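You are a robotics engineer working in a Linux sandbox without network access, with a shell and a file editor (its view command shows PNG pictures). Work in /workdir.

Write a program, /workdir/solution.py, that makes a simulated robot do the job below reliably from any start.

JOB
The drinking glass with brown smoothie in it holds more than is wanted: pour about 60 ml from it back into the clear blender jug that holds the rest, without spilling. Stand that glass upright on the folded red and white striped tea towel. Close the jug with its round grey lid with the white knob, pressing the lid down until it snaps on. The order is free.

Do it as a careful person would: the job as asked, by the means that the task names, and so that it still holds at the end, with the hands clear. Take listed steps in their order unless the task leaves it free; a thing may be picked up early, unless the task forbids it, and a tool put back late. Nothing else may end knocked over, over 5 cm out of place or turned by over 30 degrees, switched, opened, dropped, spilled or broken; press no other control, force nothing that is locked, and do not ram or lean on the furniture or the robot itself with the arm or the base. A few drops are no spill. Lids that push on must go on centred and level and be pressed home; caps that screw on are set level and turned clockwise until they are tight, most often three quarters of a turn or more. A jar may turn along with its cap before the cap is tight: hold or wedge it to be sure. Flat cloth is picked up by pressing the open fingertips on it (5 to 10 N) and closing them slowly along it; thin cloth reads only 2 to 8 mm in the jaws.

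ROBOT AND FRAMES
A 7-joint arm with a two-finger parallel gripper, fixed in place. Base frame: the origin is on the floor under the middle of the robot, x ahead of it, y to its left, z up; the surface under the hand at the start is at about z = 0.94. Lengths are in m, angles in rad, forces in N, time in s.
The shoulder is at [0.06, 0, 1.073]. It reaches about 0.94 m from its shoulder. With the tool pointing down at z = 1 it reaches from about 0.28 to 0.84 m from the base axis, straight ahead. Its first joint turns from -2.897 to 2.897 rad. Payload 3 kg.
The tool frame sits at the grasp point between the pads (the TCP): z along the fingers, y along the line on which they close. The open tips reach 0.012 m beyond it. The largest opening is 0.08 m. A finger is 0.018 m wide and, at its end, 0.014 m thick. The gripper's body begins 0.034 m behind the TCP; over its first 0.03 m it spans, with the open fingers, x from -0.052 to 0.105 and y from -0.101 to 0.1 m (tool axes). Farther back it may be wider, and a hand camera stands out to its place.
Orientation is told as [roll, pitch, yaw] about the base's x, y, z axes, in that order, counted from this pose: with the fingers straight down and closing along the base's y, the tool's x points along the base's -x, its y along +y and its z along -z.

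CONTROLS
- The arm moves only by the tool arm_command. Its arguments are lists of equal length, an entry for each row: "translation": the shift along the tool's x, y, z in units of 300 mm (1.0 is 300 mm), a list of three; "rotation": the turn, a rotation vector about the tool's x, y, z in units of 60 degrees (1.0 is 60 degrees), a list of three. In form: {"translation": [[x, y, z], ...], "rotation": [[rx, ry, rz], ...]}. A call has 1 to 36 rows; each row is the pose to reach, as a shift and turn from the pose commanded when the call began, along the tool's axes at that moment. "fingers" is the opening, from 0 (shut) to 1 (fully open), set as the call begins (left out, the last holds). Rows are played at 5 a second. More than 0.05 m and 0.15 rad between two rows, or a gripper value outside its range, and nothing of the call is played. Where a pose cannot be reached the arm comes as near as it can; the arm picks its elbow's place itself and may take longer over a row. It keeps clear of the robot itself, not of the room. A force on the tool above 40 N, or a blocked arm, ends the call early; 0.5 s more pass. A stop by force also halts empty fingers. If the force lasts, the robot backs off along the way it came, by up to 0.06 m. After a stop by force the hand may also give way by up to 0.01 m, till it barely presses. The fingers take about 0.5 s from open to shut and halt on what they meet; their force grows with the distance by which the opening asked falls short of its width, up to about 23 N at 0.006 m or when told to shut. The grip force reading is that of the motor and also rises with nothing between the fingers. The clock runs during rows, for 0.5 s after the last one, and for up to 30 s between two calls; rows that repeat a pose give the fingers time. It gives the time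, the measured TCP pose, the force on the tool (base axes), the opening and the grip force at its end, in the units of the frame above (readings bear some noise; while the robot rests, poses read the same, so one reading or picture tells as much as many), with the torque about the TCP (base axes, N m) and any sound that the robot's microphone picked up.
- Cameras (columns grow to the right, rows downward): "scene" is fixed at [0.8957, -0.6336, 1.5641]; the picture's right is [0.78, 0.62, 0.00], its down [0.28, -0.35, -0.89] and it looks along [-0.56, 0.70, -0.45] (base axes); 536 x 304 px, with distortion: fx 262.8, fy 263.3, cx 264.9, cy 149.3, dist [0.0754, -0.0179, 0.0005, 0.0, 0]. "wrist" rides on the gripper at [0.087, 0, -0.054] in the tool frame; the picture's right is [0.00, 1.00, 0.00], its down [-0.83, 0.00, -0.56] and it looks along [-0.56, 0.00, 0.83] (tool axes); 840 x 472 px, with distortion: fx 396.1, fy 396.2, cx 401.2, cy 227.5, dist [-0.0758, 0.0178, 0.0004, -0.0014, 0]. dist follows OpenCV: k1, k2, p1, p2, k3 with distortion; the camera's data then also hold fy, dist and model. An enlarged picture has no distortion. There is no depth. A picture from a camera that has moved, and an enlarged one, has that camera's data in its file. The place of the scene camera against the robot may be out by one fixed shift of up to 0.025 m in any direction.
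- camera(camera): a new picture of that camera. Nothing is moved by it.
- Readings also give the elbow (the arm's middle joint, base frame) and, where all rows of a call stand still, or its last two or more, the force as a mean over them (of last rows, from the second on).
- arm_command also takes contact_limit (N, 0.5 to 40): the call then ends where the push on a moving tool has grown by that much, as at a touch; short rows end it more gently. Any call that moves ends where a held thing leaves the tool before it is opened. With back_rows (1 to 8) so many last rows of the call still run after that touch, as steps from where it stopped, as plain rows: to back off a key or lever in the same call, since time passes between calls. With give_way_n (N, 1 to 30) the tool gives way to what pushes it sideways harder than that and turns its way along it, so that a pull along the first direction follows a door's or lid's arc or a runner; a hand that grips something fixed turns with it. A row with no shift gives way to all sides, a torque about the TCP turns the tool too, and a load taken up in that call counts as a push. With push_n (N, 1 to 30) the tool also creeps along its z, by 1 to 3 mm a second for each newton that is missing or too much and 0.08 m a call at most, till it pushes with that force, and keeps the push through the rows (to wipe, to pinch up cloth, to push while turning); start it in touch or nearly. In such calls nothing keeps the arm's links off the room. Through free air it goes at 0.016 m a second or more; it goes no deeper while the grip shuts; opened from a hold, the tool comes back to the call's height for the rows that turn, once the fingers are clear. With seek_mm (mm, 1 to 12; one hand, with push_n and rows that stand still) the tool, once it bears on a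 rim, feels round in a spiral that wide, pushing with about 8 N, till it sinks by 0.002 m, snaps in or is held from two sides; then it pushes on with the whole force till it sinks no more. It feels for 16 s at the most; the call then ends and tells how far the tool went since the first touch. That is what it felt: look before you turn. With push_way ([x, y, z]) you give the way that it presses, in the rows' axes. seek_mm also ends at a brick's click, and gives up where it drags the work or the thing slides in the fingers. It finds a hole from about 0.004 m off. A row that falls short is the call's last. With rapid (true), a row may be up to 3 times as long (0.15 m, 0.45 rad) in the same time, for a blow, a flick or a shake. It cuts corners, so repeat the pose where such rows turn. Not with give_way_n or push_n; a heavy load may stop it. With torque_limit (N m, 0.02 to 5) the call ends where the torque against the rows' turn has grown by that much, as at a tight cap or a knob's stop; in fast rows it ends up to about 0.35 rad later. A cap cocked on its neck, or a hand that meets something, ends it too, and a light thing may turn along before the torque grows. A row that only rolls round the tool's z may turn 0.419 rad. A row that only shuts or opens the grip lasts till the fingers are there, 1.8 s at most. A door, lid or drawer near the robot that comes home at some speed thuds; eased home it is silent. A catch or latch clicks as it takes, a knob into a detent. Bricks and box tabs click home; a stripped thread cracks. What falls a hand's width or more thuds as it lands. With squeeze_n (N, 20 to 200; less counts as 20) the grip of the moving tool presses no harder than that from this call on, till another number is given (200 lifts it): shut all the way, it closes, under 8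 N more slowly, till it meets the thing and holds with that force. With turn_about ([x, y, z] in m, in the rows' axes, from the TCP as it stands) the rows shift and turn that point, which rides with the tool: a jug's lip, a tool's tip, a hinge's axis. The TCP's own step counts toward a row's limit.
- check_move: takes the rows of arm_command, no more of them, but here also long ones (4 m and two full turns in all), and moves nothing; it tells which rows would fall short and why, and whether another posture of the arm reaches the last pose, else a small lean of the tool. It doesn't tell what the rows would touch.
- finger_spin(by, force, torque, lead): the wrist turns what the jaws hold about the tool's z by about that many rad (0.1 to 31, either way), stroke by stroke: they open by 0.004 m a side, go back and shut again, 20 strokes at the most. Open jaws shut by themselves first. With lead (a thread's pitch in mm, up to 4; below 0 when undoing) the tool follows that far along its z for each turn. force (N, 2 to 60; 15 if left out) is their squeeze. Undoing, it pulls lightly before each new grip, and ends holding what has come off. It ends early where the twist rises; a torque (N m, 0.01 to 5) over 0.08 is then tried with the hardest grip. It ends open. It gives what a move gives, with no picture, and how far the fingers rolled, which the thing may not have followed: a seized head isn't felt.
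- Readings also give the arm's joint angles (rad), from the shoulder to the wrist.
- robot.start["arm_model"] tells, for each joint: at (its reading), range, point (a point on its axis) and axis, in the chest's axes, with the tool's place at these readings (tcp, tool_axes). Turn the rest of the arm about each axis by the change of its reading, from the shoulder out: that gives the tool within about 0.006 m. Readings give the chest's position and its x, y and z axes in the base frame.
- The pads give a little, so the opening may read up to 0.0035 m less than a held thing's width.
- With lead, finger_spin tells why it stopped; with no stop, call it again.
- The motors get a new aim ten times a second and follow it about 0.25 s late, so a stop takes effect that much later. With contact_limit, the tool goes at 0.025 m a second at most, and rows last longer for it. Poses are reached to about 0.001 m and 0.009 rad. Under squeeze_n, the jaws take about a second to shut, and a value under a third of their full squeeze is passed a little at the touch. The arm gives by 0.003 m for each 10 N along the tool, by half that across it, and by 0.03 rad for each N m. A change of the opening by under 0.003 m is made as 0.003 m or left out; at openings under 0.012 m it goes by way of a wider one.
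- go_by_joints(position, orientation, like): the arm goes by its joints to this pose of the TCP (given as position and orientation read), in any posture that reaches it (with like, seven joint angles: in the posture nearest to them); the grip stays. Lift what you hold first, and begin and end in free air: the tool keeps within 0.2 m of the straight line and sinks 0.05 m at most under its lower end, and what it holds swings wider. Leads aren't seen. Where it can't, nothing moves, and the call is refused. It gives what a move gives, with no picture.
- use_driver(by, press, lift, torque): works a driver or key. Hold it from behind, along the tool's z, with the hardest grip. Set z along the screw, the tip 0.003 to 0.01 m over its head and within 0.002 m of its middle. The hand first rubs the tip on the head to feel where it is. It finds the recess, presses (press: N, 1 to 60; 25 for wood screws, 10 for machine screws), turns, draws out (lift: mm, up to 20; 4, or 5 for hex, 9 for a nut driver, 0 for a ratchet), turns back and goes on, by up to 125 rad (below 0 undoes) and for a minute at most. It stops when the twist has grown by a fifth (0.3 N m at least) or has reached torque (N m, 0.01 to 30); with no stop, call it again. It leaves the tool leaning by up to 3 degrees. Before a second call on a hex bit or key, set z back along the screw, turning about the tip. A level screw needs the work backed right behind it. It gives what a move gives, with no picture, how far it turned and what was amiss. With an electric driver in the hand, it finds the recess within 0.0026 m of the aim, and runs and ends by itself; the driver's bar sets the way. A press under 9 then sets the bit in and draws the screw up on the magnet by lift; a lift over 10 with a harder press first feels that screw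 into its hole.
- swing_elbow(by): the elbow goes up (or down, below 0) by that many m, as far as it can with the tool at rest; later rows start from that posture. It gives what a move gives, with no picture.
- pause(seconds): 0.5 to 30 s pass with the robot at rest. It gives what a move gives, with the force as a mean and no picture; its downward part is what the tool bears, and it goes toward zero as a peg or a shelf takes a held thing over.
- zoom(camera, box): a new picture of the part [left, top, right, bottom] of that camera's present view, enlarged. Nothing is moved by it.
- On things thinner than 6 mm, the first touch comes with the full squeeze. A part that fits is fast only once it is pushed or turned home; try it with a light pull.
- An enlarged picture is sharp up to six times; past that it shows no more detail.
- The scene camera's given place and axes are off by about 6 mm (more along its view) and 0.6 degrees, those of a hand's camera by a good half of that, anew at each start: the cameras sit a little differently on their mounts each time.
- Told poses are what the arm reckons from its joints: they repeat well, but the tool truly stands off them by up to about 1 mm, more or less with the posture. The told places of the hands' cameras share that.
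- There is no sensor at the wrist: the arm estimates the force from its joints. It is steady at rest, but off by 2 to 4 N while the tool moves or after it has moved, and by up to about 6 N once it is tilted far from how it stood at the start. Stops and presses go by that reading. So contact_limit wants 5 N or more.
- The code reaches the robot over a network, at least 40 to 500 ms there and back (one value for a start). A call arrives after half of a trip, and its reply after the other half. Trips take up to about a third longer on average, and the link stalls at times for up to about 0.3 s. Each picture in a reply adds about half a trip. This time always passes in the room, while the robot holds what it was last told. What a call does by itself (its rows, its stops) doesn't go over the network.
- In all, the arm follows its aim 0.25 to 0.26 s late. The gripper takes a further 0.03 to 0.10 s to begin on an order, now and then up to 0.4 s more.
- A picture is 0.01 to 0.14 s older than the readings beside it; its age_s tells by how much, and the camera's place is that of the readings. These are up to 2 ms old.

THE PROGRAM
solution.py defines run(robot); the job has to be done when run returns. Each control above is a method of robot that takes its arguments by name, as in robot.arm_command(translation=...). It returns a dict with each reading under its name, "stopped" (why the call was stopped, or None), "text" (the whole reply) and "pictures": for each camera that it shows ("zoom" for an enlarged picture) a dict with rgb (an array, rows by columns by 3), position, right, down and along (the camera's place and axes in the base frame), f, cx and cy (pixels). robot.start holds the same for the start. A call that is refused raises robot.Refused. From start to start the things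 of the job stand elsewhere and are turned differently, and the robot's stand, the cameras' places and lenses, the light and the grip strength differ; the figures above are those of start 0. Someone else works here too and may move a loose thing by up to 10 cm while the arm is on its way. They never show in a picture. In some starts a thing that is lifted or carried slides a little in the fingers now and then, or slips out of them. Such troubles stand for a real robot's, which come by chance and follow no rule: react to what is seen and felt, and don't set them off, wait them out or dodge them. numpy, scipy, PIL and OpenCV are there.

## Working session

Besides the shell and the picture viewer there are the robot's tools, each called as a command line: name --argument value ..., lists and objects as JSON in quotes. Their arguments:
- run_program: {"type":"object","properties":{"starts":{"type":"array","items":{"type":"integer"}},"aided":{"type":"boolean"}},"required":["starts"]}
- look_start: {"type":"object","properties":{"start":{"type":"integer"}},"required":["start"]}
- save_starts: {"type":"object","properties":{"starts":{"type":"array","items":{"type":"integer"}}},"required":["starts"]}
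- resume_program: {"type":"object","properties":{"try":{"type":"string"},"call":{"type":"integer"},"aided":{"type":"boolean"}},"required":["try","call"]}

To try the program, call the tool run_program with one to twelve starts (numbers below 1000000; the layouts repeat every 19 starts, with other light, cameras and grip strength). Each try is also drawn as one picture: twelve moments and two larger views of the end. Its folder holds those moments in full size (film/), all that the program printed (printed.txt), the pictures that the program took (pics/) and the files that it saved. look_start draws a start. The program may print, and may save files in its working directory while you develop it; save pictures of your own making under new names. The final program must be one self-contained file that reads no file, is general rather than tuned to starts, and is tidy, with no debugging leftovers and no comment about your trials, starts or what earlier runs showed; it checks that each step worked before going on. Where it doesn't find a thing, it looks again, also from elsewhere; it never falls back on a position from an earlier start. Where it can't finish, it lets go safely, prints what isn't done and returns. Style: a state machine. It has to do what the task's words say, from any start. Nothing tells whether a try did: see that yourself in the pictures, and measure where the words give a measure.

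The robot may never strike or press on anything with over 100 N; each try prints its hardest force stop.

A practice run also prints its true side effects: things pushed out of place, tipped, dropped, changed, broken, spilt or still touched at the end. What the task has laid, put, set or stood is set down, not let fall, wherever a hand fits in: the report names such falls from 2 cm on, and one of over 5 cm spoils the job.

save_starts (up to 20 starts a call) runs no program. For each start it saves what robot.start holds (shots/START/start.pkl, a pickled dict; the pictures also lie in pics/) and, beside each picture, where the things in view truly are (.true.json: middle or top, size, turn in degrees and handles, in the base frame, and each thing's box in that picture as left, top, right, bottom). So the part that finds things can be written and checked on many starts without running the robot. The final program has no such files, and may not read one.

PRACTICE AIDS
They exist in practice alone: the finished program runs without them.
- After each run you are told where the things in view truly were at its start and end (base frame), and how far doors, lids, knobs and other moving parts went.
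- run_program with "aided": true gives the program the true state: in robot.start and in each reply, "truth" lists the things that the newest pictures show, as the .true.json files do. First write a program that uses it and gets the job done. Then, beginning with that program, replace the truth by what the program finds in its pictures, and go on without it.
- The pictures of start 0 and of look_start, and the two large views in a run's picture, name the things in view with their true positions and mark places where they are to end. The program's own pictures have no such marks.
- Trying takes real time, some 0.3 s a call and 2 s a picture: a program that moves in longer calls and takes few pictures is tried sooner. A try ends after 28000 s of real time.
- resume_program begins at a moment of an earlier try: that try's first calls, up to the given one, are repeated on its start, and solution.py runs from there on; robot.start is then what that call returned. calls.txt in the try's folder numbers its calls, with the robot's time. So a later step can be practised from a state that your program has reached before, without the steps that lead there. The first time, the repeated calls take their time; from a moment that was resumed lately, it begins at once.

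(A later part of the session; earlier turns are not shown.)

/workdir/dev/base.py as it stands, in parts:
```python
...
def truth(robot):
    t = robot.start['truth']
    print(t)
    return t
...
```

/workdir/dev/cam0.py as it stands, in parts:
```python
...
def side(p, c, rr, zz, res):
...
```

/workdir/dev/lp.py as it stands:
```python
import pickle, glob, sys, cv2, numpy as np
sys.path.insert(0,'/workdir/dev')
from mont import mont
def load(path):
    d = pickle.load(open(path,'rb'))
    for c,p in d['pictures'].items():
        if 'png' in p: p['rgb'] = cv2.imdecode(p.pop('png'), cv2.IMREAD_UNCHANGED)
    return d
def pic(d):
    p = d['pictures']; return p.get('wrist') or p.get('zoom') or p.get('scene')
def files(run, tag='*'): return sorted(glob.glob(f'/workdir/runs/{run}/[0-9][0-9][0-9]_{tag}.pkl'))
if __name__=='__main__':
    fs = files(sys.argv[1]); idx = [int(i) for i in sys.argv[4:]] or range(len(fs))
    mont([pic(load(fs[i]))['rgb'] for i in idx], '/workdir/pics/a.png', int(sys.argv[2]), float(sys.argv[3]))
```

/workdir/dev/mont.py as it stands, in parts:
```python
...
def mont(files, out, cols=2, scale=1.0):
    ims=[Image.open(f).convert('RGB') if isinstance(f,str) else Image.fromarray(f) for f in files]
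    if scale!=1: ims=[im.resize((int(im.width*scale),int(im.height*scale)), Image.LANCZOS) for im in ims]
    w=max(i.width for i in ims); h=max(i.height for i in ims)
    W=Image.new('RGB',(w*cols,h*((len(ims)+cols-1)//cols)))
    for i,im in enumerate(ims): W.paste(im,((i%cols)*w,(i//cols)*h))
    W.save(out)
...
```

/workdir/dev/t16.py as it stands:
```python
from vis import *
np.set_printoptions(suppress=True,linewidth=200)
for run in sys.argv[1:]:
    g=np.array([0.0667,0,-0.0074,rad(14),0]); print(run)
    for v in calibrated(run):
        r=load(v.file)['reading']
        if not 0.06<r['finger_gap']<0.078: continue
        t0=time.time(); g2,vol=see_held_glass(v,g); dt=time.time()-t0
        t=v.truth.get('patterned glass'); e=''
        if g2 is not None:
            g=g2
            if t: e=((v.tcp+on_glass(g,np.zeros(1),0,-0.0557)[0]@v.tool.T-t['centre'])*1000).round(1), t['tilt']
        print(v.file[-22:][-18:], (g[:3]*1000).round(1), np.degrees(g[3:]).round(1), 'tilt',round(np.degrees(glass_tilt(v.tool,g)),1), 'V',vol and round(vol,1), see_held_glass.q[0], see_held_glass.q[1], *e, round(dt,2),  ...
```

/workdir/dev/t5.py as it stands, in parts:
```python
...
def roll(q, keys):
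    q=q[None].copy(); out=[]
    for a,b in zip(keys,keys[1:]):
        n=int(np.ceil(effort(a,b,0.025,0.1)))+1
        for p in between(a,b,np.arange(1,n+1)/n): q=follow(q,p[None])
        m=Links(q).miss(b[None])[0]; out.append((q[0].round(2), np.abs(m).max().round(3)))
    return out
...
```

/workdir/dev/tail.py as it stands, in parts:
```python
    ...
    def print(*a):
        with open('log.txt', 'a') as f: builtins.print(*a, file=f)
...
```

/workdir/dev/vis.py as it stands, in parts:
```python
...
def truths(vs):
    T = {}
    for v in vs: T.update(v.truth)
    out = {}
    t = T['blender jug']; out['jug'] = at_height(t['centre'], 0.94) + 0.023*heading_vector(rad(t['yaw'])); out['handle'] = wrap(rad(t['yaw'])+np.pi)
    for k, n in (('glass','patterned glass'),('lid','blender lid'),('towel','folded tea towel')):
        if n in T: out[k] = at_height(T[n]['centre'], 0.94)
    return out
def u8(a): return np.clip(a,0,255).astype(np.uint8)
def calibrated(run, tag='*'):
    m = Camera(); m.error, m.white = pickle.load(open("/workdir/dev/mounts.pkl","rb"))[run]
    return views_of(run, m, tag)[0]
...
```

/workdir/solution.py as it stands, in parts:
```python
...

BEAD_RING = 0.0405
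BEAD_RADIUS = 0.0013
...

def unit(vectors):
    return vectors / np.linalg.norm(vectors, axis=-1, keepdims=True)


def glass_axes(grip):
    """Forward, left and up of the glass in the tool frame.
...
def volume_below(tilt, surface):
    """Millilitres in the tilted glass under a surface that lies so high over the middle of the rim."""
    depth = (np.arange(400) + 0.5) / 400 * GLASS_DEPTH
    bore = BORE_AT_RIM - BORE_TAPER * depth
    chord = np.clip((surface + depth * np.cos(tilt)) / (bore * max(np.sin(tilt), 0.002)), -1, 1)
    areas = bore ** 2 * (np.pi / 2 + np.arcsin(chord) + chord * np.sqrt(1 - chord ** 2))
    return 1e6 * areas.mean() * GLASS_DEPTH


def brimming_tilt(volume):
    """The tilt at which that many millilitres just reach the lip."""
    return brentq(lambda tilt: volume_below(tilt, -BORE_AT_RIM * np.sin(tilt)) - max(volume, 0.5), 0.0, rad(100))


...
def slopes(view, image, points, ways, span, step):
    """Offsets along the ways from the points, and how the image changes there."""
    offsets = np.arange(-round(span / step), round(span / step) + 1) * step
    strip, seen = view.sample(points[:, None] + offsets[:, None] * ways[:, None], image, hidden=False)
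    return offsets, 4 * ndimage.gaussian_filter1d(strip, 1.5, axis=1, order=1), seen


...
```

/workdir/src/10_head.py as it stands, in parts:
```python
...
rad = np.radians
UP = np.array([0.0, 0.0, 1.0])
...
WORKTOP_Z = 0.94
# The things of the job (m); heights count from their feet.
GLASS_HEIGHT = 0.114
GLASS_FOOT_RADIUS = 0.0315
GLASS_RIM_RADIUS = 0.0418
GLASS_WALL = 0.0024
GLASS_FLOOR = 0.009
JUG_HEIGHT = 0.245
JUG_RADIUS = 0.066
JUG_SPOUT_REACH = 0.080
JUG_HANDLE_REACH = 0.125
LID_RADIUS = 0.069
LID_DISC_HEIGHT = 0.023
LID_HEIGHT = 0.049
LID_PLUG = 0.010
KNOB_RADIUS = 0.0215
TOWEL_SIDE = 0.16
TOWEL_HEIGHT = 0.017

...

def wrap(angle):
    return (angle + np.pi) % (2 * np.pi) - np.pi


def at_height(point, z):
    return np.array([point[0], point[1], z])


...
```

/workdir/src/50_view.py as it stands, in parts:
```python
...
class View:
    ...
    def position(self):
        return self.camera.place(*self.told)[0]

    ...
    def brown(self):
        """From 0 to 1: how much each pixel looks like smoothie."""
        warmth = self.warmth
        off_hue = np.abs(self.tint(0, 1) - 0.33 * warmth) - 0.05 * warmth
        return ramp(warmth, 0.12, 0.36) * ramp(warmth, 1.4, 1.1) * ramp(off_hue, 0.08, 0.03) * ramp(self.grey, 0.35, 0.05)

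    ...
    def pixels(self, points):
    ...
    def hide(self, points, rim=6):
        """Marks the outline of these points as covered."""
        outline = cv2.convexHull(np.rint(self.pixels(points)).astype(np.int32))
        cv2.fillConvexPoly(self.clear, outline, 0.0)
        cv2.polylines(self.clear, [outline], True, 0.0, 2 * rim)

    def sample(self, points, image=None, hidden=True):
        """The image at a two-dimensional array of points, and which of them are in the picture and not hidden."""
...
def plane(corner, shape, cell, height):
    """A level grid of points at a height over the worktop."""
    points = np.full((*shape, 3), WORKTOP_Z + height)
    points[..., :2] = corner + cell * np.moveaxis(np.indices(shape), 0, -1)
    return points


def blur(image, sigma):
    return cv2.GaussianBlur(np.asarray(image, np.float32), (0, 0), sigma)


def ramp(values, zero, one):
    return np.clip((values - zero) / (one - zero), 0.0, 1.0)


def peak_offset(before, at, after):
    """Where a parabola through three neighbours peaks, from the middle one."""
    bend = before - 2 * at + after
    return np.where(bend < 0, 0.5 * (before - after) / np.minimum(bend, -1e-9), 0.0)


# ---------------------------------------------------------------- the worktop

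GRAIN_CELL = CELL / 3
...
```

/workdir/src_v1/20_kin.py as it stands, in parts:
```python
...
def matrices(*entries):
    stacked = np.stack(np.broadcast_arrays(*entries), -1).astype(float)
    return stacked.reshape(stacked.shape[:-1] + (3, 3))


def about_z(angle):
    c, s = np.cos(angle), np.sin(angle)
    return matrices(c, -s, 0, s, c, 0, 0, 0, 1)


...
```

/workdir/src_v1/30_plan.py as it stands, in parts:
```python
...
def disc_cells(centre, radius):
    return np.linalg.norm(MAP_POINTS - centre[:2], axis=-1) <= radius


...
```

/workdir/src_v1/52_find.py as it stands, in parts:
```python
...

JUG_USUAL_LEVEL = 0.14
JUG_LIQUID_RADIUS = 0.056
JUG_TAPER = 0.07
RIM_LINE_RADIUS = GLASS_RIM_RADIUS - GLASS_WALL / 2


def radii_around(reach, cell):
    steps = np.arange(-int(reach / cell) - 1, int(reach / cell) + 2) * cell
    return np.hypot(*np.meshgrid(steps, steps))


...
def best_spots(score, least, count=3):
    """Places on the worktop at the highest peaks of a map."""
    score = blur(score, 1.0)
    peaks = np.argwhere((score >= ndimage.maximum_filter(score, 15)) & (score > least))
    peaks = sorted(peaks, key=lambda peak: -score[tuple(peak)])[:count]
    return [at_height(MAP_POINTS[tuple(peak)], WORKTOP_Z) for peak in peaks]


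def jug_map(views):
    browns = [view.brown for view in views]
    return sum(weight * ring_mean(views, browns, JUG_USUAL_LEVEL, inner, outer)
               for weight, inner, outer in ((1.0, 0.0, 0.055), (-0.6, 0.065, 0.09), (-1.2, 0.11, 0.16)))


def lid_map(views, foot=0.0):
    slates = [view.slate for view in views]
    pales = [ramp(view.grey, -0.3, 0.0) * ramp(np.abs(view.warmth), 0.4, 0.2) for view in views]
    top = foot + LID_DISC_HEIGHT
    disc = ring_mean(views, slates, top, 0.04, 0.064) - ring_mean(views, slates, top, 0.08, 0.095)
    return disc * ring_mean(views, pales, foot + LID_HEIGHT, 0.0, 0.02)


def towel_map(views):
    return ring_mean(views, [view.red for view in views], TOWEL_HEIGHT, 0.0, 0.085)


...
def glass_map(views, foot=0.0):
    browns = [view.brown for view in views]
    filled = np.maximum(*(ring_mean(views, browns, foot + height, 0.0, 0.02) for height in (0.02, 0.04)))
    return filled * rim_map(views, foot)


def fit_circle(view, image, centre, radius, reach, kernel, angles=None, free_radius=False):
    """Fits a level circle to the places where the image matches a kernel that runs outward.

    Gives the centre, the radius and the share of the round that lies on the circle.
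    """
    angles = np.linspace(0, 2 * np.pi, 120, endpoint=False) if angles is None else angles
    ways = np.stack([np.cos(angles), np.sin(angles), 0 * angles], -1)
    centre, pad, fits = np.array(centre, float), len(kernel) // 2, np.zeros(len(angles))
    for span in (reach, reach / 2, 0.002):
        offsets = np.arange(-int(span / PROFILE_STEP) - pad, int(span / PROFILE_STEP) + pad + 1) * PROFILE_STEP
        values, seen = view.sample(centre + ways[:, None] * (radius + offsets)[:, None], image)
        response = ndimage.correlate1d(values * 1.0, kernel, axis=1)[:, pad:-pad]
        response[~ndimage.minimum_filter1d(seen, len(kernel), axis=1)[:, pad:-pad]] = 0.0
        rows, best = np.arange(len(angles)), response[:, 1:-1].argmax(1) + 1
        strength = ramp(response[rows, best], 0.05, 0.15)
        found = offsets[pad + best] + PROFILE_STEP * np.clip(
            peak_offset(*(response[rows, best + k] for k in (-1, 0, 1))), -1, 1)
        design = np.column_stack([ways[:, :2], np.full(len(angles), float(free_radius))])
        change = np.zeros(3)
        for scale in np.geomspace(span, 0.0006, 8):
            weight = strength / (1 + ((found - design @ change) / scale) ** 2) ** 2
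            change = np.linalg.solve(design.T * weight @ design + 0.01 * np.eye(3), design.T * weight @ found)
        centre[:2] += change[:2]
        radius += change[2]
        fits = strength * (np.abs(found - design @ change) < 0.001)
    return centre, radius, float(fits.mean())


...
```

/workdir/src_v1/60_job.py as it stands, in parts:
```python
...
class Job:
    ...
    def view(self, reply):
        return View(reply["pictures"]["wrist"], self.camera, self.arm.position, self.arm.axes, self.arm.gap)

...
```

```bash
cd /workdir; python3 - <<'EOF'
p='src/52_find.py'; s=open(p).read()
a=s.index('def fit_circle('); 
s=s[:a]+'''def fit_circle(views, images, centre, radius, reach, kernel, angles=FULL_ROUND, free_radius=False):
    """Fits a level circle to the places where the images match a kernel that runs outward.

    Gives the centre, the radius and the share of the round that lies on the circle.
    """
    ways = np.stack([np.cos(angles), np.sin(angles), 0 * angles], -1)
    design = np.tile(np.column_stack([ways[:, :2], np.full(len(angles), float(free_radius))]), (len(views), 1))
    centre, pad = np.array(centre, float), len(kernel) // 2
    for span in (reach, reach / 2, 0.002):
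        offsets = np.arange(-int(span / PROFILE_STEP) - pad, int(span / PROFILE_STEP) + pad + 1) * PROFILE_STEP
        points = centre + ways[:, None] * (radius + offsets)[:, None]
        values, seen = map(np.vstack, zip(*(view.sample(points, image) for view, image in zip(views, images))))
        response = ndimage.correlate1d(values, kernel, axis=1) * ndimage.minimum_filter1d(seen, len(kernel), axis=1)
        found, strength = strongest(response[:, pad:-pad])
        found, strength = offsets[pad] + PROFILE_STEP * found, ramp(strength, 0.05, 0.15)
        change = np.zeros(3)
        for scale in np.geomspace(span, 0.0006, 8):
            weight = strength / (1 + ((found - design @ change) / scale) ** 2) ** 2
            change = np.linalg.solve(design.T * weight @ design + 0.01 * np.eye(3), design.T * weight @ found)
        centre[:2] += change[:2]
        radius += change[2]
    fits = strength * (np.abs(found - design @ change) < 0.001)
    return centre, radius, float(fits.reshape(len(views), -1).max(0).mean())


def first_found(measure, score, least):
    """What measure gives at the best spot of a map at which it gives anything."""
    return next((found for found in map(measure, best_spots(score, least)) if found is not None), None)


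def smoothie_tone(view):
    return view.warmth - 0.3 * view.grey


def find_jug(view, area):
    """The jug's place and the level in it, from the smoothie's disc seen from above, or None."""

    def measure(guess):
        centre, radius, share = fit_circle([view], [smoothie_tone(view)], guess + JUG_USUAL_LEVEL * UP,
                                           JUG_LIQUID_RADIUS, 0.022, FALL, free_radius=True)
        if share < 0.55 or abs(radius - JUG_LIQUID_RADIUS) > 0.012:
            return None
        depth = view.position[2] - centre[2]
        rise = (radius - JUG_LIQUID_RADIUS) / (JUG_TAPER + radius / depth)
        return at_height(centre + (view.position - centre) * rise / depth, WORKTOP_Z), JUG_USUAL_LEVEL + rise

    return first_found(measure, jug_map([view]) * area, 0.3)


def glimpse_jug(views, area, level):
    """The jug's place from parts of the smoothie's disc, whose level is known, or None."""

    def measure(guess):
        radius = JUG_LIQUID_RADIUS + JUG_TAPER * (level - JUG_USUAL_LEVEL)
        centre, _, share = fit_circle(views, [smoothie_tone(view) for view in views], guess + level * UP,
                                      radius, 0.025, FALL)
        glimpse_jug.q = round(share, 2)
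        return at_height(centre, WORKTOP_Z) if share > 0.3 else None

    return first_found(measure, jug_map(views) * area, 0.2)


def find_handle(view, jug):
    """The direction of the jug's handle, whose top is a smooth pale bar, or None."""
    angles = rad(np.arange(0, 360, 2))
    ways = np.stack([np.cos(angles), np.sin(angles), 0 * angles], -1)
    bar = jug + (JUG_HEIGHT - 0.01) * UP + ways[:, None] * np.linspace(0.08, 0.108, 20)[:, None]
    rough = np.sqrt(blur((blur(view.grey, 1.0) - blur(view.grey, 2.5)) ** 2, 2.0))
    looks = ramp(rough, 0.03, 0.012) * ramp(view.grey, -0.5, -0.2) * ramp(view.rgb.min(2), 245, 225)
    values, seen = view.sample(bar, (looks * ramp(np.abs(view.warmth), 0.4, 0.25)).astype(np.float32))
    score = ndimage.gaussian_filter1d((values * seen).mean(1), 1.5, mode="wrap")
    score -= np.maximum(np.roll(score, 9), np.roll(score, -9))
    best = score.argmax()
    rival = score[np.abs(wrap(angles - angles[best])) > rad(25)].max()
    return angles[best] if score[best] > max(0.3, 2 * rival) else None


def find_glass(view, area, foot=0.0):
    """The place of the upright glass with smoothie in it, from its rim, or None."""

    def measure(guess):
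        centre, _, share = fit_circle([view], [view.grey], guess + (foot + GLASS_HEIGHT - BEAD_RADIUS) * UP,
                                      BEAD_RING, 0.006, DARK_LINE)
        return at_height(centre, WORKTOP_Z) if share > 0.4 else None

    return first_found(measure, glass_map([view], foot) * area, 0.03)


def find_lid(view, area, foot=0.0):
    """The lid's place, from the far side of its knob's top, or None."""

    def measure(guess):
        away = np.arctan2(*(guess - view.position)[1::-1])
        centre, radius, share = fit_circle([view], [view.grey], guess + (foot + LID_HEIGHT - 0.002) * UP, KNOB_RADIUS,
                                           0.01, FALL, away + np.linspace(-2.0, 2.0, 80), free_radius=True)
        return at_height(centre, WORKTOP_Z) if share > 0.6 and abs(radius - KNOB_RADIUS) < 0.004 else None

    return first_found(measure, lid_map([view], foot) * area, 0.3)


def find_towel(view, area):
    """The towel's middle and the direction of its sides, from the square that fits what is seen of it, or None."""
    cell, half = 0.003, 36

    def measure(guess):
        points = plane(guess[:2] - 70 * cell, (141, 141), cell, TOWEL_HEIGHT - 0.004)
        red, seen = view.sample(points, view.red)
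        red = ndimage.binary_opening((red > 0.5) & seen)
        cloth = ndimage.binary_closing(red, radii_around(0.015, cell) <= 0.015)
        signs = np.where(cloth, 1.0, -1.0 * seen).astype(np.float32)
        offsets = cell * (np.moveaxis(np.indices((2 * half + 1,) * 2), 0, -1) - half)
        turns = rad(np.arange(0, 90, 3))
        squares = [ramp(np.abs(offsets @ about_z(turn)[:2, :2]).max(-1), TOWEL_SIDE / 2 + 0.004, TOWEL_SIDE / 2 - 0.012)
                   for turn in turns]
        scores = np.array([cv2.filter2D(signs, -1, square / square.sum(), borderType=cv2.BORDER_CONSTANT)
                           for square in squares])
        best, i, j = np.unravel_index(scores.argmax(), scores.shape)
        spots = points[scores[best] > scores.max() - 0.01]
        find_towel.q = round(float(scores.max()), 2), np.ptp(spots, axis=0).max().round(3)
        if scores.max() < 0.35 or np.ptp(spots, axis=0).max() > 0.03:
            return None
        return at_height(spots.mean(0), WORKTOP_Z), turns[best]

    return first_found(measure, towel_map([view]) * area, 0.2)
'''
s=s.replace('''RIM_LINE_RADIUS = GLASS_RIM_RADIUS - GLASS_WALL / 2
''','''FULL_ROUND = np.linspace(0, 2 * np.pi, 120, endpoint=False)
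PROFILE_STEP = 0.00025
PROFILE = np.arange(-14, 15) * PROFILE_STEP
FALL = -PROFILE * np.exp(-0.5 * (PROFILE / 0.0009) ** 2)
FALL /= FALL.clip(0).sum()
DARK_LINE = np.exp(-0.5 * (PROFILE / 0.0018) ** 2) / 0.0018 - np.exp(-0.5 * (PROFILE / 0.0009) ** 2) / 0.0009
DARK_LINE = (DARK_LINE - DARK_LINE.mean()) / (DARK_LINE - DARK_LINE.mean()).clip(0).sum()
''').replace('RIM_LINE_RADIUS','BEAD_RING').replace('''JUG_USUAL_LEVEL = 0.14
JUG_LIQUID_RADIUS = 0.056
JUG_TAPER = 0.07
''','')
open(p,'w').write(s)

p='src/10_head.py'; s=open(p).read()
a=s.index('GLASS_HEIGHT ='); b=s.index('LID_RADIUS')
s=s[:a]+'''GLASS_HEIGHT = 0.114
GLASS_FOOT_RADIUS = 0.0315
GLASS_RIM_RADIUS = 0.0418
BEAD_RING = 0.0405  # the middle line of the round bead that forms the rim
BEAD_RADIUS = 0.0013
GLASS_DEPTH = 0.1036  # from that line to the floor
BORE_AT_RIM = 0.0392
BORE_TAPER = 0.0903
JUG_HEIGHT = 0.245
JUG_RADIUS = 0.066
JUG_SPOUT_REACH = 0.080
JUG_HANDLE_REACH = 0.125
JUG_USUAL_LEVEL = 0.14
JUG_LIQUID_RADIUS = 0.056  # at that level
JUG_TAPER = 0.07
'''+s[b:]
s=s.replace('LID_DISC_HEIGHT = 0.023\n','LID_EDGE_HEIGHT = 0.0175\nLID_DISC_HEIGHT = 0.023\n')
s=s.replace('''def wrap(angle):''','''def unit(vectors):
    return vectors / np.linalg.norm(vectors, axis=-1, keepdims=True)


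def wrap(angle):''')
open(p,'w').write(s)

p='src/50_view.py'; s=open(p).read()
s=s.replace('''# ---------------------------------------------------------------- the worktop
''','''def slopes(strips):
    return ndimage.gaussian_filter1d(strips, 1.5, axis=1, order=1)


def strongest(response):
    """For each strip, where (in samples) and how high its response peaks."""
    rows, best = np.arange(len(response)), response[:, 1:-1].argmax(1) + 1
    return best + np.clip(peak_offset(*(response[rows, best + k] for k in (-1, 0, 1))), -1, 1), response[rows, best]


# ---------------------------------------------------------------- the worktop
''')
open(p,'w').write(s)
EOF
cat > src/54_held.py <<'EOF'
# ---------------------------------------------------------------- things in the hand
#
# A grip is [x, y, z, pitch, roll]: the middle of the glass's rim or of the lid's edge in the
# tool frame, the dip of the hand at which the thing is upright, and its lean to the side.

GRIP_SLACK = np.array([0.005, 0.002, 0.005, 0.03, 0.001])
SHORE_RAYS = 160


def held_axes(grip):
    """Forward, left and up of the held thing in the tool frame."""
    sp, cp, sr, cr = np.sin(grip[..., 3]), np.cos(grip[..., 3]), np.sin(grip[..., 4]), np.cos(grip[..., 4])
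    return matrices(sp, cp * sr, cp * cr, 0, -cr, sr, cp, -sp * sr, -sp * cr)


def on_held(grip, forward, left, up):
    """Points of the held thing in the tool frame."""
    points = np.stack(np.broadcast_arrays(*map(np.atleast_1d, (forward, left, up))), -1)
    return grip[..., None, :3] + points @ np.swapaxes(held_axes(grip), -1, -2)


def held_tilt(tool, grip):
    return np.arccos(min((tool @ held_axes(grip))[2, 2], 1.0))


def held_ring(view, grip, radius, angles):
    """Points on the held thing's rim or edge, and the ways across it as the camera sees it."""
    points = view.tcp + on_held(grip, radius * np.cos(angles), radius * np.sin(angles), 0.0) @ view.tool.T
    along = (on_held(grip, -np.sin(angles), np.cos(angles), 0.0) - grip[..., None, :3]) @ view.tool.T
    return points, unit(np.cross(points - view.position, along))


def tempered(misses):
    """Misses whose squares grow only slowly where they are large."""
    return np.sign(misses) * np.sqrt(np.log1p(misses ** 2))


def volume_below(tilt, surface):
    """Millilitres in the tilted glass under a surface that lies so high over the middle of the rim."""
    depth = (np.arange(400) + 0.5) / 400 * GLASS_DEPTH
    bore = BORE_AT_RIM - BORE_TAPER * depth
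    chord = np.clip((surface + depth * np.cos(tilt)) / (bore * max(np.sin(tilt), 0.002)), -1, 1)
    areas = bore ** 2 * (np.pi / 2 + np.arcsin(chord) + chord * np.sqrt(1 - chord ** 2))
    return 1e6 * areas.mean() * GLASS_DEPTH


def brimming_tilt(volume):
    """The tilt at which that many millilitres just reach the lip."""
    return brentq(lambda tilt: volume_below(tilt, -BORE_AT_RIM * np.sin(tilt)) - max(volume, 0.5), 0.0, rad(100))


def rim_marks(view, grey, grip, span):
    """Finds the rim's dark band near where it is expected. Gives its misses (m) for any grip, and their weights."""
    angles = rad(np.linspace(70, 290, 111))
    points, ways = held_ring(view, grip, BEAD_RING, angles)
    step = BEAD_RADIUS / 16
    offsets = np.arange(-round(span / step) - 24, round(span / step) + 25) * step
    strips, seen = view.sample(points[:, None] + offsets[:, None] * ways[:, None], grey, hidden=False)
    rise = np.arcsinh(40 * slopes(strips)) * seen
    found, strength = strongest(rise[:, 40:-8] - 0.3 * ramp(np.cos(angles), -0.5, -0.8)[:, None] * rise[:, 8:-40])
    marks = points + (offsets[24] + found * step)[:, None] * ways
    return lambda grip: ((held_ring(view, grip, BEAD_RING, angles)[0] - marks) * ways).sum(1), ramp(strength, 0.2, 1.2)


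def spot_on_smoothie(view, grip):
    """The pixel of the lowest bit of the glass's far side that shows through the mouth, if it is brown."""
    depths = np.linspace(GLASS_DEPTH, 0.02, 30)
    points = on_held(grip, np.minimum(0.015 + GLASS_DEPTH - depths, 0.028), 0.0, -depths)
    eye, local = ((view.position - view.tcp) @ view.tool - grip[:3]) @ held_axes(grip), (points - grip[:3]) @ held_axes(grip)
    crossings = eye + (local - eye) * eye[2] / (eye[2] - local[:, 2:])
    spots = view.pixels(view.tcp + points @ view.tool.T)[np.linalg.norm(crossings, axis=1) < BEAD_RING - 0.004]
    spots = spots[((spots > 10) & (spots < np.array(view.clear.shape[::-1]) - 10)).all(1)]
    return spots[0] if len(spots) and blur(view.brown, 3.0)[int(spots[0, 1]), int(spots[0, 0])] > 0.3 else None


def shore_sights(view, grey, grip):
    """Lines of sight to the edge of the smoothie's surface: the first sharp edge all round from a spot on it."""
    angles = np.linspace(0, 2 * np.pi, SHORE_RAYS, endpoint=False)
    ways, edge = np.column_stack([np.cos(angles), np.sin(angles)]), np.zeros((0, 2))
    spot, tones = spot_on_smoothie(view, grip), np.dstack([grey, view.warmth])
    for _ in range(0 if spot is None else 3):
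        at = (spot + ways[:, None] * np.arange(0, 300, 0.5)[:, None]).astype(np.float32)
        strips = cv2.remap(tones, at, None, cv2.INTER_LINEAR, borderMode=cv2.BORDER_REPLICATE)
        lighter, warmer = np.moveaxis(slopes(strips), -1, 0)
        change = np.hypot(np.maximum(lighter, -0.3 * lighter), 0.5 * np.minimum(warmer, 0.0))
        first = (change > max(0.014, 9 * np.median(change[:, 4:30]))).argmax(1)
        after = np.arange(change.shape[1]) - first[:, None]
        edge = (spot + 0.5 * strongest(change * ((after >= -1) & (after <= 7)))[0][:, None] * ways)[first > 0]
        edge = edge[((edge > 3) & (edge < np.array(grey.shape[::-1]) - 4)).all(1)]
        spot = edge.mean(0) if len(edge) else spot
    return view.sights(edge)


def shore_misses(view, sights, grip, surface):
    """By how much (m) the lines of sight miss the glass's inside, where they meet a surface so high over the rim."""
    middle = view.tcp + view.tool @ grip[:3]
    hits = view.position + sights * (middle[2] + surface - view.position[2]) / sights[:, 2:]
    forward, left, up = ((hits - middle) @ view.tool @ held_axes(grip)).T
    return np.maximum(np.hypot(forward, left) - BORE_AT_RIM - BORE_TAPER * up, -GLASS_DEPTH - up)


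def fit_glass(view, grey, guess):
    """Lays the glass on its rim and on the smoothie's edge. Gives the grip, the surface and the shares that fit."""
    grip = guess = np.r_[guess[:4], 0.0]
    for span in (0.003, 0.0015):
        rim, weight = rim_marks(view, grey, grip, span)
        grip = least_squares(lambda grip: np.r_[tempered(rim(grip) * weight / (span / 5)), (grip - guess) / GRIP_SLACK],
                             grip, x_scale=GRIP_SLACK).x
    sights = shore_sights(view, grey, grip)
    values = np.r_[grip, max(np.arange(-0.104, -0.01, 0.001), key=lambda surface: np.exp(
        -np.abs(shore_misses(view, sights, grip, surface)) / 0.002).sum())]
    for span, slack in ((0.001, 0.001), (0.001, 0.0004), (0.0005, 0.0002)):
        rim, weight = rim_marks(view, grey, values[:5], span)
        values = least_squares(
            lambda values: np.r_[tempered(rim(values[:5]) * weight / (span / 5)), (values[:5] - guess) / GRIP_SLACK,
                                 tempered(shore_misses(view, sights, values[:5], values[5]) / slack)],
            values, x_scale=[*GRIP_SLACK, 0.005], max_nfev=40).x
    grip, surface = values[:5], values[5]
    on_rim = (weight * (np.abs(rim(grip)) < 0.00025)).mean()
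    on_shore = (np.abs(shore_misses(view, sights, grip, surface)) < 0.0004).sum() / SHORE_RAYS
    return grip, surface, on_rim, on_shore


def see_held_glass(view, expected):
    """How the glass sits in the hand and the millilitres in it; None for what cannot be seen."""
    grey = blur(view.grey, 0.7)
    fits = [fit_glass(view, grey, expected)]
    if min(fits[0][2:]) < 0.55:
        shifts = np.array(list(itertools.product(np.arange(-8, 9), (-1, 0, 1), np.arange(-6, 7)))) * 0.002
        middles = on_held(expected, *shifts.T)
        grips = np.vstack([np.column_stack([middles, np.tile(expected[3:] + [pitch, 0], (len(middles), 1))])
                           for pitch in rad(np.arange(-15, 16, 3))])
        points, ways = held_ring(view, grips, BEAD_RING, rad(np.linspace(80, 280, 24)))
        inside, band, outside = (view.sample(points + side * 2 * BEAD_RADIUS * ways, grey)[0] for side in (-1, 0, 1))
        contrast = np.tanh(np.minimum(inside, outside) - band).mean(1)
        fits += [fit_glass(view, grey, grip) for grip in grips[np.argsort(-contrast)[:3]]]
    grip, surface, on_rim, on_shore = max(fits, key=lambda fit: fit[2] + fit[3])
    see_held_glass.q = (round(float(on_rim), 2), round(float(on_shore), 2))
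    if on_rim < 0.25:
        return None, None
    return grip, volume_below(held_tilt(view.tool, grip), surface) if on_shore > 0.35 else None


def hide_glass(view, grip, volume):
    """Marks what the held glass's smoothie, its floor and the near part of its rim cover."""
    tilt = held_tilt(view.tool, grip)
    surface = brentq(lambda height: volume_below(tilt, height) - max(volume, 1.0), -0.2, 0.1)
    angles, depths = (grid.ravel() for grid in np.meshgrid(FULL_ROUND[::3], np.linspace(0, GLASS_DEPTH, 60)))
    bores = BORE_AT_RIM - BORE_TAPER * depths
    wall = on_held(grip, bores * np.cos(angles), bores * np.sin(angles), -depths)
    covered = ((wall - grip[:3]) @ view.tool[2] < surface + 0.001) | (depths > GLASS_DEPTH - 0.012)
    view.hide(view.tcp + wall[covered] @ view.tool.T)
    band = held_ring(view, grip, BEAD_RING, rad(np.linspace(80, 280, 21)))[0]
    for ends in zip(band, band[1:]):
        view.hide(np.array(ends), 20)


def see_lid_edge(view, expected):
    """Where the lid is, as a grip, from the outline of its disc; None where that is not seen near the place expected."""
    grey, angles = blur(view.grey, 0.7), rad(np.linspace(-125, 125, 100))
    slack = np.array([0.01, 0.01, 0.01, 0.1, 0.05])

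    def fit(grip, spans):
        for span in spans:
            points, ways = held_ring(view, grip, LID_RADIUS, angles)
            offsets = np.arange(-span, span, 0.0002)
            strips, seen = view.sample(points[:, None] + offsets[:, None] * ways[:, None], grey, hidden=False)
            found, strength = strongest(slopes(strips) * seen * ramp(strips, -0.1, -0.4))
            marks, weight = points + (0.0002 * found - span)[:, None] * ways, ramp(strength, 0.005, 0.02)

            def misses(grip):
                return ((held_ring(view, grip, LID_RADIUS, angles)[0] - marks) * ways).sum(1)

            grip = least_squares(lambda grip: np.r_[tempered(misses(grip) * weight / (span / 8)), (grip - expected) / slack],
                                 grip, x_scale=slack).x
        return grip, (weight * (np.abs(misses(grip)) < 0.0004)).mean()

    grip, share = max((fit(expected, spans) for spans in ((0.003, 0.0015), (0.02, 0.008, 0.003, 0.0015))),
                      key=lambda fit: fit[1])
    see_lid_edge.q = round(float(share), 2)
    return grip if share > 0.4 else None


def hide_lid(view, grip):
    view.hide(held_ring(view, grip, LID_RADIUS, FULL_ROUND)[0])
EOF
sed -i 's/on_glass(g,np.zeros(1),0,-0.0557)/on_held(g,0,0,-0.0557)/; s/glass_tilt/held_tilt/' dev/t16.py
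python3 dev/t16.py 011_start38 012_start39 012_start41 012_start42 | cut -c1-110
cat > dev/t22.py <<'EOF'
from vis import *
np.set_printoptions(suppress=True,linewidth=200,precision=1)
for run in sys.argv[1:]:
    vs=calibrated(run); T=truths(vs[:9]); side=[]
    lidpos=next((v.truth['blender lid'] for v in vs if 'blender lid' in v.truth),None)
    for v in vs:
        r=load(v.file)['reading']; name=v.file[-20:].split('/')[-1]
        if 0.03<r['finger_gap']<0.045:
            g=see_lid_edge(v,np.array([0,0,0.02,rad(90),0])); print(name,g[:3]*1000,np.degrees(g[3:]),see_lid_edge.q)
            hide_lid(v,g)
            if v.tag=='close_jug':
                p=glimpse_jug([v],disc_cells(T['jug'],0.14),0.147); print('   jug',None if p is None else (p-T['jug'])*1000,glimpse_jug.q if hasattr(glimpse_jug,'q') else '')
                side.append(v)
                if len(side)==2: p=glimpse_jug(side,disc_cells(T['jug'],0.14),0.147); print('   both',None if p is None else (p-T['jug'])*1000,glimpse_jug.q)
        elif v.tag in('take_lid','close_jug') and 'blender lid' in v.truth:
            t=v.truth['blender lid']; c=np.array(t['centre'])-0.007*UP
            e=np.r_[(c-v.tcp)@v.tool+[0.004,0.003,0.008],np.arctan2(-v.tool[2,2],v.tool[2,0]),0]; g=see_lid_edge(v,e)
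            f=find_lid(v,disc_cells(c,0.1),c[2]-0.0175-0.94)
            print(name,'lid edge',None if g is None else ((v.tcp+v.tool@g[:3]-c)*1000,np.degrees(held_tilt(v.tool,g)).round(1)),see_lid_edge.q,'knob',None if f is None else (f-c)[:2]*1000)
        if v.tag in ('stand_glass','survey'):
            if 0.06<r['finger_gap']<0.078:
                g,vol=see_held_glass(v,np.array([0.0667,0,-0.0074,rad(14),0])); hide_glass(v,g,vol)
            find_towel.q=None; f=find_towel(v,disc_cells(T['towel'],0.14))
            print(name,'towel',None if f is None else ((f[0]-T['towel'])[:2]*1000,round(np.degrees(f[1]))),find_towel.q)
EOF
python3 dev/t22.py 012_start39 012_start41
```

```text
011_start38
012_take_glass.pkl [67.9 -0.2 -6.9] [14.2 -0.1] tilt 0.3 V 92.9 0.61 0.74 [-0.7 -0.3  0.6] 0 0.83 
013_take_glass.pkl [67.2  1.6 -6.3] [15.5  0.1] tilt 1.5 V None 0.67 0.29 [ 1.2 -1.1 -0.3] 0 3.15 
art38/014_pour.pkl [69.3 -0.  -3.3] [13.2 -0. ] tilt 0.4 V 92.7 0.77 0.78 [0.3 0.3 0.5] 1 0.4 
art38/015_pour.pkl [75.6  0.8  1.6] [10.2  0.3] tilt 46.6 V 88.7 0.87 0.39 [0.5 1.2 1.1] 46 2.45 
art38/016_pour.pkl [77.7  0.5  4.2] [8.2 0.1] tilt 2.4 V None 0.76 0.1 [ 0.4 -0.2  1.2] 2 1.39 
012_start39
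012_take_glass.pkl [67.1 -0.4 -7. ] [14.2 -0.1] tilt 0.3 V 85.0 0.81 0.78 [-0.6  0.9  0. ] 0 0.23 
013_take_glass.pkl [67.2 -0.6 -6.9] [14.3  0.1] tilt 0.3 V 85.1 0.77 0.73 [0.2 0.7 0.1] 0 0.43 
art39/014_pour.pkl [67.2  0.7 -6.8] [14.2  0. ] tilt 0.8 V 84.5 0.75 0.72 [0.5 0.  0.2] 0 0.24 
art39/015_pour.pkl [67.6  0.9 -6.9] [14.3 -0. ] tilt 44.8 V 85.3 0.77 0.71 [0.9 0.5 1. ] 45 0.19 
art39/016_pour.pkl [67.   1.1 -6.8] [14.3  0. ] tilt 1.0 V 49.2 0.74 0.73 [0.6 0.  0.3] 1 0.2 
art39/017_pour.pkl [67.8  0.7 -6.4] [13.6  0.1] tilt 45.5 V 48.8 0.75 0.64 [ 1.1 -0.   1.4] 45 0.22 
art39/018_pour.pkl [67.3  1.  -7. ] [14.3 -0. ] tilt 0.1 V 26.7 0.74 0.69 [1.1 0.4 0.3] 0 0.23 
art39/019_pour.pkl [67.5  1.2 -7.3] [14.4 -0. ] tilt 44.8 V 27.1 0.76 0.66 [0.9 0.7 0.6] 45 0.19 
art39/020_pour.pkl [67.   1.1 -6.9] [14.2  0. ] tilt 0.3 V 19.2 0.73 0.59 [ 0.9 -0.   0.4] 1 0.24 
art39/021_pour.pkl [67.5  1.2 -7. ] [14.1 -0.1] tilt 45.4 V 18.3 0.79 0.64 [ 0.7 -0.1  0.6] 46 0.19 
art39/022_pour.pkl [67.1  1.1 -6.9] [14.3 -0. ] tilt 0.9 V 18.1 0.74 0.66 [ 0.5  0.2 -0.3] 1 0.21 
art39/023_pour.pkl [67.6  1.  -7.1] [13.8 -0.1] tilt 45.2 V 17.9 0.8 0.74 [ 1.5 -0.2  1. ] 45 0.19 
art39/024_pour.pkl [67.   1.2 -6.9] [15.6  0.1] tilt 2.3 V 3.1 0.7 0.53 [ 0.6  0.7 -0.1] 1 2.26 
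25_stand_glass.pkl [67.3  0.9 -6.4] [14.2  0.1] tilt 0.2 V 10.9 0.76 0.69 [0.3 0.2 0.3] 0 0.47 
27_stand_glass.pkl [67.4  1.1 -6.9] [14.1  0.1] tilt 0.4 V 10.8 0.8 0.67 [ 0.7 -0.3  0.4] 0 0.44 
29_stand_glass.pkl [67.5  0.9 -6.8] [14. -0.] tilt 0.3 V 10.8 0.78 0.72 [ 1.  -0.3 -0. ] 0 0.39 
012_start41
012_take_glass.pkl [65.9  0.6 -6.9] [14.5  0. ] tilt 0.4 V 96.1 0.79 0.73 [-1.7 -1.9 -0.6] 0 0.45 
013_take_glass.pkl [66.5  0.5 -6.7] [14.5 -0. ] tilt 0.6 V 95.9 0.79 0.74 [-1.5 -1.3  0.1] 0 0.49 
art41/014_pour.pkl [66.1 -0.2 -6.4] [14.6  0. ] tilt 0.9 V 95.6 0.71 0.78 [-0.5 -1.3  0.1] 0 0.46 
art41/015_pour.pkl [65.9 -0.1 -6.1] [14.8  0.1] tilt 42.9 V 98.9 0.73 0.84 [ 0.3 -0.8  0.3] 44 0.46 
art41/016_pour.pkl [66.3  0.1 -6.4] [14.5  0. ] tilt 0.2 V 53.5 0.73 0.73 [ 0.3 -0.6  0.4] 0 0.45 
art41/017_pour.pkl [66.2  0.2 -6.2] [14.8  0.1] tilt 43.0 V 53.2 0.73 0.78 [-0.2 -1.   0.3] 44 0.42 
art41/018_pour.pkl [66.4 -0.1 -6.2] [14.6  0. ] tilt 0.2 V 38.3 0.74 0.63 [ 0.1 -1.2 -0. ] 1 0.48 
19_stand_glass.pkl [66.4  0.1 -7. ] [14.8  0.1] tilt 1.8 V 35.8 0.59 0.59 [-0.7 -1.4 -0.5] 1 1.03 
21_stand_glass.pkl [66.2  0.1 -6.9] [14.8  0. ] tilt 2.1 V 36.2 0.62 0.62 [-0.7 -1.3 -0.4] 1 0.69 
23_stand_glass.pkl [66.1  0.4 -6.7] [14.9  0. ] tilt 4.1 V 35.9 0.68 0.68 [-0.5 -1.3 -0.2] 3 0.59 
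012_start42
012_take_glass.pkl [66.5 -0.  -7. ] [14.3  0. ] tilt 0.4 V 102.3 0.76 0.66 [-1.2 -0.7 -0.5] 0 0.39 
013_take_glass.pkl [66.2 -0.3 -6.8] [14.3  0.1] tilt 0.4 V 101.6 0.6 0.69 [-0.5 -1.2 -0.4] 0 0.59 
art42/014_pour.pkl [66.4 -0.3 -6.4] [14.5  0. ] tilt 1.3 V 101.3 0.7 0.76 [-0.3 -0.3 -0.6] 1 0.46 
002_survey.pkl towel (array([ -5., -13.]), 78) (0.5, np.float64(0.006))
003_survey.pkl towel (array([-0.2,  0.7]), 78) (0.56, np.float64(0.021))
004_survey.pkl towel (array([-0.4,  0.9]), 75) (0.6, np.float64(0.015))
005_survey.pkl towel None (0.31, np.float64(0.009))
006_survey.pkl towel (array([  1.6, -16.6]), 78) (0.6, np.float64(0.006))
007_survey.pkl towel None None
008_survey.pkl towel None None
009_survey.pkl towel None None
025_stand_glass.pkl towel None (0.22, np.float64(0.009))
027_stand_glass.pkl towel None (0.17, np.float64(0.012))
029_stand_glass.pkl towel None (0.0, np.float64(0.42))
031_stand_glass.pkl towel None (0.11, np.float64(0.006))
033_take_lid.pkl lid edge (array([2.5, 3.4, 1.3]), np.float64(4.0)) 0.53 knob [0.6 0.4]
034_take_lid.pkl lid edge (array([ 0.7, -0.1, -0.4]), np.float64(0.3)) 0.83 knob [ 0.7 -0.7]
035_take_lid.pkl [ 0.1  1.  18.5] [89.5 -1.2] 0.95
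036_take_lid.pkl [ 0.4  1.  19. ] [89.5 -0.9] 0.85
037_close_jug.pkl [-1.2  1.1 18.9] [89.3 -1.2] 0.85
   jug None 0.14
038_close_jug.pkl [-1.2  0.5 19. ] [89.6 -1.4] 0.86
   jug [ 2.7 -0.7  0. ] 0.34
   both None 0.21
039_close_jug.pkl [-1.3  1.  18.7] [89.7 -1.2] 0.91
   jug None 0.21
040_close_jug.pkl lid edge (array([ 1.2,  1.5, -1.7]), np.float64(0.5)) 0.97 knob [1.2 1.4]
002_survey.pkl towel (array([-6.1,  7. ]), 9) (0.67, np.float64(0.006))
003_survey.pkl towel (array([-4.5, -0.4]), 9) (0.52, np.float64(0.021))
004_survey.pkl towel (array([-4.3, -3.1]), 9) (0.54, np.float64(0.021))
005_survey.pkl towel None (0.28, np.float64(0.012))
006_survey.pkl towel (array([ 1.3, -7.7]), 9) (0.61, np.float64(0.012))
007_survey.pkl towel (array([ 0.7, -0.3]), 9) (0.56, np.float64(0.021))
008_survey.pkl towel None None
009_survey.pkl towel None (0.33, np.float64(0.009))
019_stand_glass.pkl towel None (0.01, np.float64(0.276))
021_stand_glass.pkl towel None (0.0, np.float64(0.243))
023_stand_glass.pkl towel None None
025_stand_glass.pkl towel None (0.04, np.float64(0.015))
027_take_lid.pkl lid edge (array([ 2.8,  1.1, -0.1]), np.float64(4.0)) 0.51 knob [-0.4 -0.9]
028_take_lid.pkl lid edge (array([-0.6, -1.3, -1.2]), np.float64(0.6)) 0.78 knob [-0.7 -1.5]
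029_take_lid.pkl [-0.3  0.1 18.8] [89.7  0.3] 0.91
030_take_lid.pkl [-0.1  0.1 19.2] [89.5  0.4] 0.86
031_close_jug.pkl [ 0.9  0.9 19.1] [89.2  0.7] 0.79
   jug None 0.21
032_close_jug.pkl [ 1.2  0.2 18.5] [88.7  0.1] 0.72
   jug None 0.16
   both None 0.09
033_close_jug.pkl [ 1.2  0.5 18.8] [89.5  0.5] 0.76
   jug None 0.09
034_close_jug.pkl lid edge (array([ 0.3,  0.4, -2.3]), np.float64(0.3)) 0.97 knob [0.1 0.6]
```

```bash
cd /workdir; cat > dev/t23.py <<'EOF'
from vis import *
ims=[]
for run,idx in (('012_start39',(3,6,25,27)),('012_start41',(7,19,21,25))):
    vs={int(v.file.split('/')[-1][:3]):v for v in calibrated(run)}; T=truths(calibrated(run)[:9])
    for i in idx:
        v=vs[i]
        if 0.06<load(v.file)['reading']['finger_gap']<0.078:
            g,vol=see_held_glass(v,np.array([0.0667,0,-0.0074,rad(14),0])); hide_glass(v,g,vol)
        P=plane(T['towel'][:2]-0.15,(151,151),0.002,0.013); c,ok=v.sample(P); r,_=v.sample(P,v.red)
        ims+=[u8(c*(0.4+0.6*ok[...,None])),u8(np.dstack([r*255,r*255,ok*80]))]
mont(ims,'/workdir/pics/a.png',4,2.0)
ims=[]
for run,idx in (('012_start39',(37,38)),('012_start41',(31,32))):
    vs={int(v.file.split('/')[-1][:3]):v for v in calibrated(run)}; T=truths(calibrated(run)[:9])
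    for i in idx:
        v=vs[i]; hide_lid(v,see_lid_edge(v,np.array([0,0,0.02,rad(90),0])))
        P=plane(T['jug'][:2]-0.12,(241,241),0.001,0.147); c,ok=v.sample(P); r,_=v.sample(P,smoothie_tone(v))
        a=u8(1.4*c*(0.4+0.6*ok[...,None])); b=u8(np.dstack([r*200+40]*3)*ok[...,None]); cv2.circle(b,(120,120),57,(255,0,0),1)
        ims+=[a,b]
mont(ims,'/workdir/pics/b.png',4,1.5)
EOF
python3 dev/t23.py
```

```text
(no output)
```

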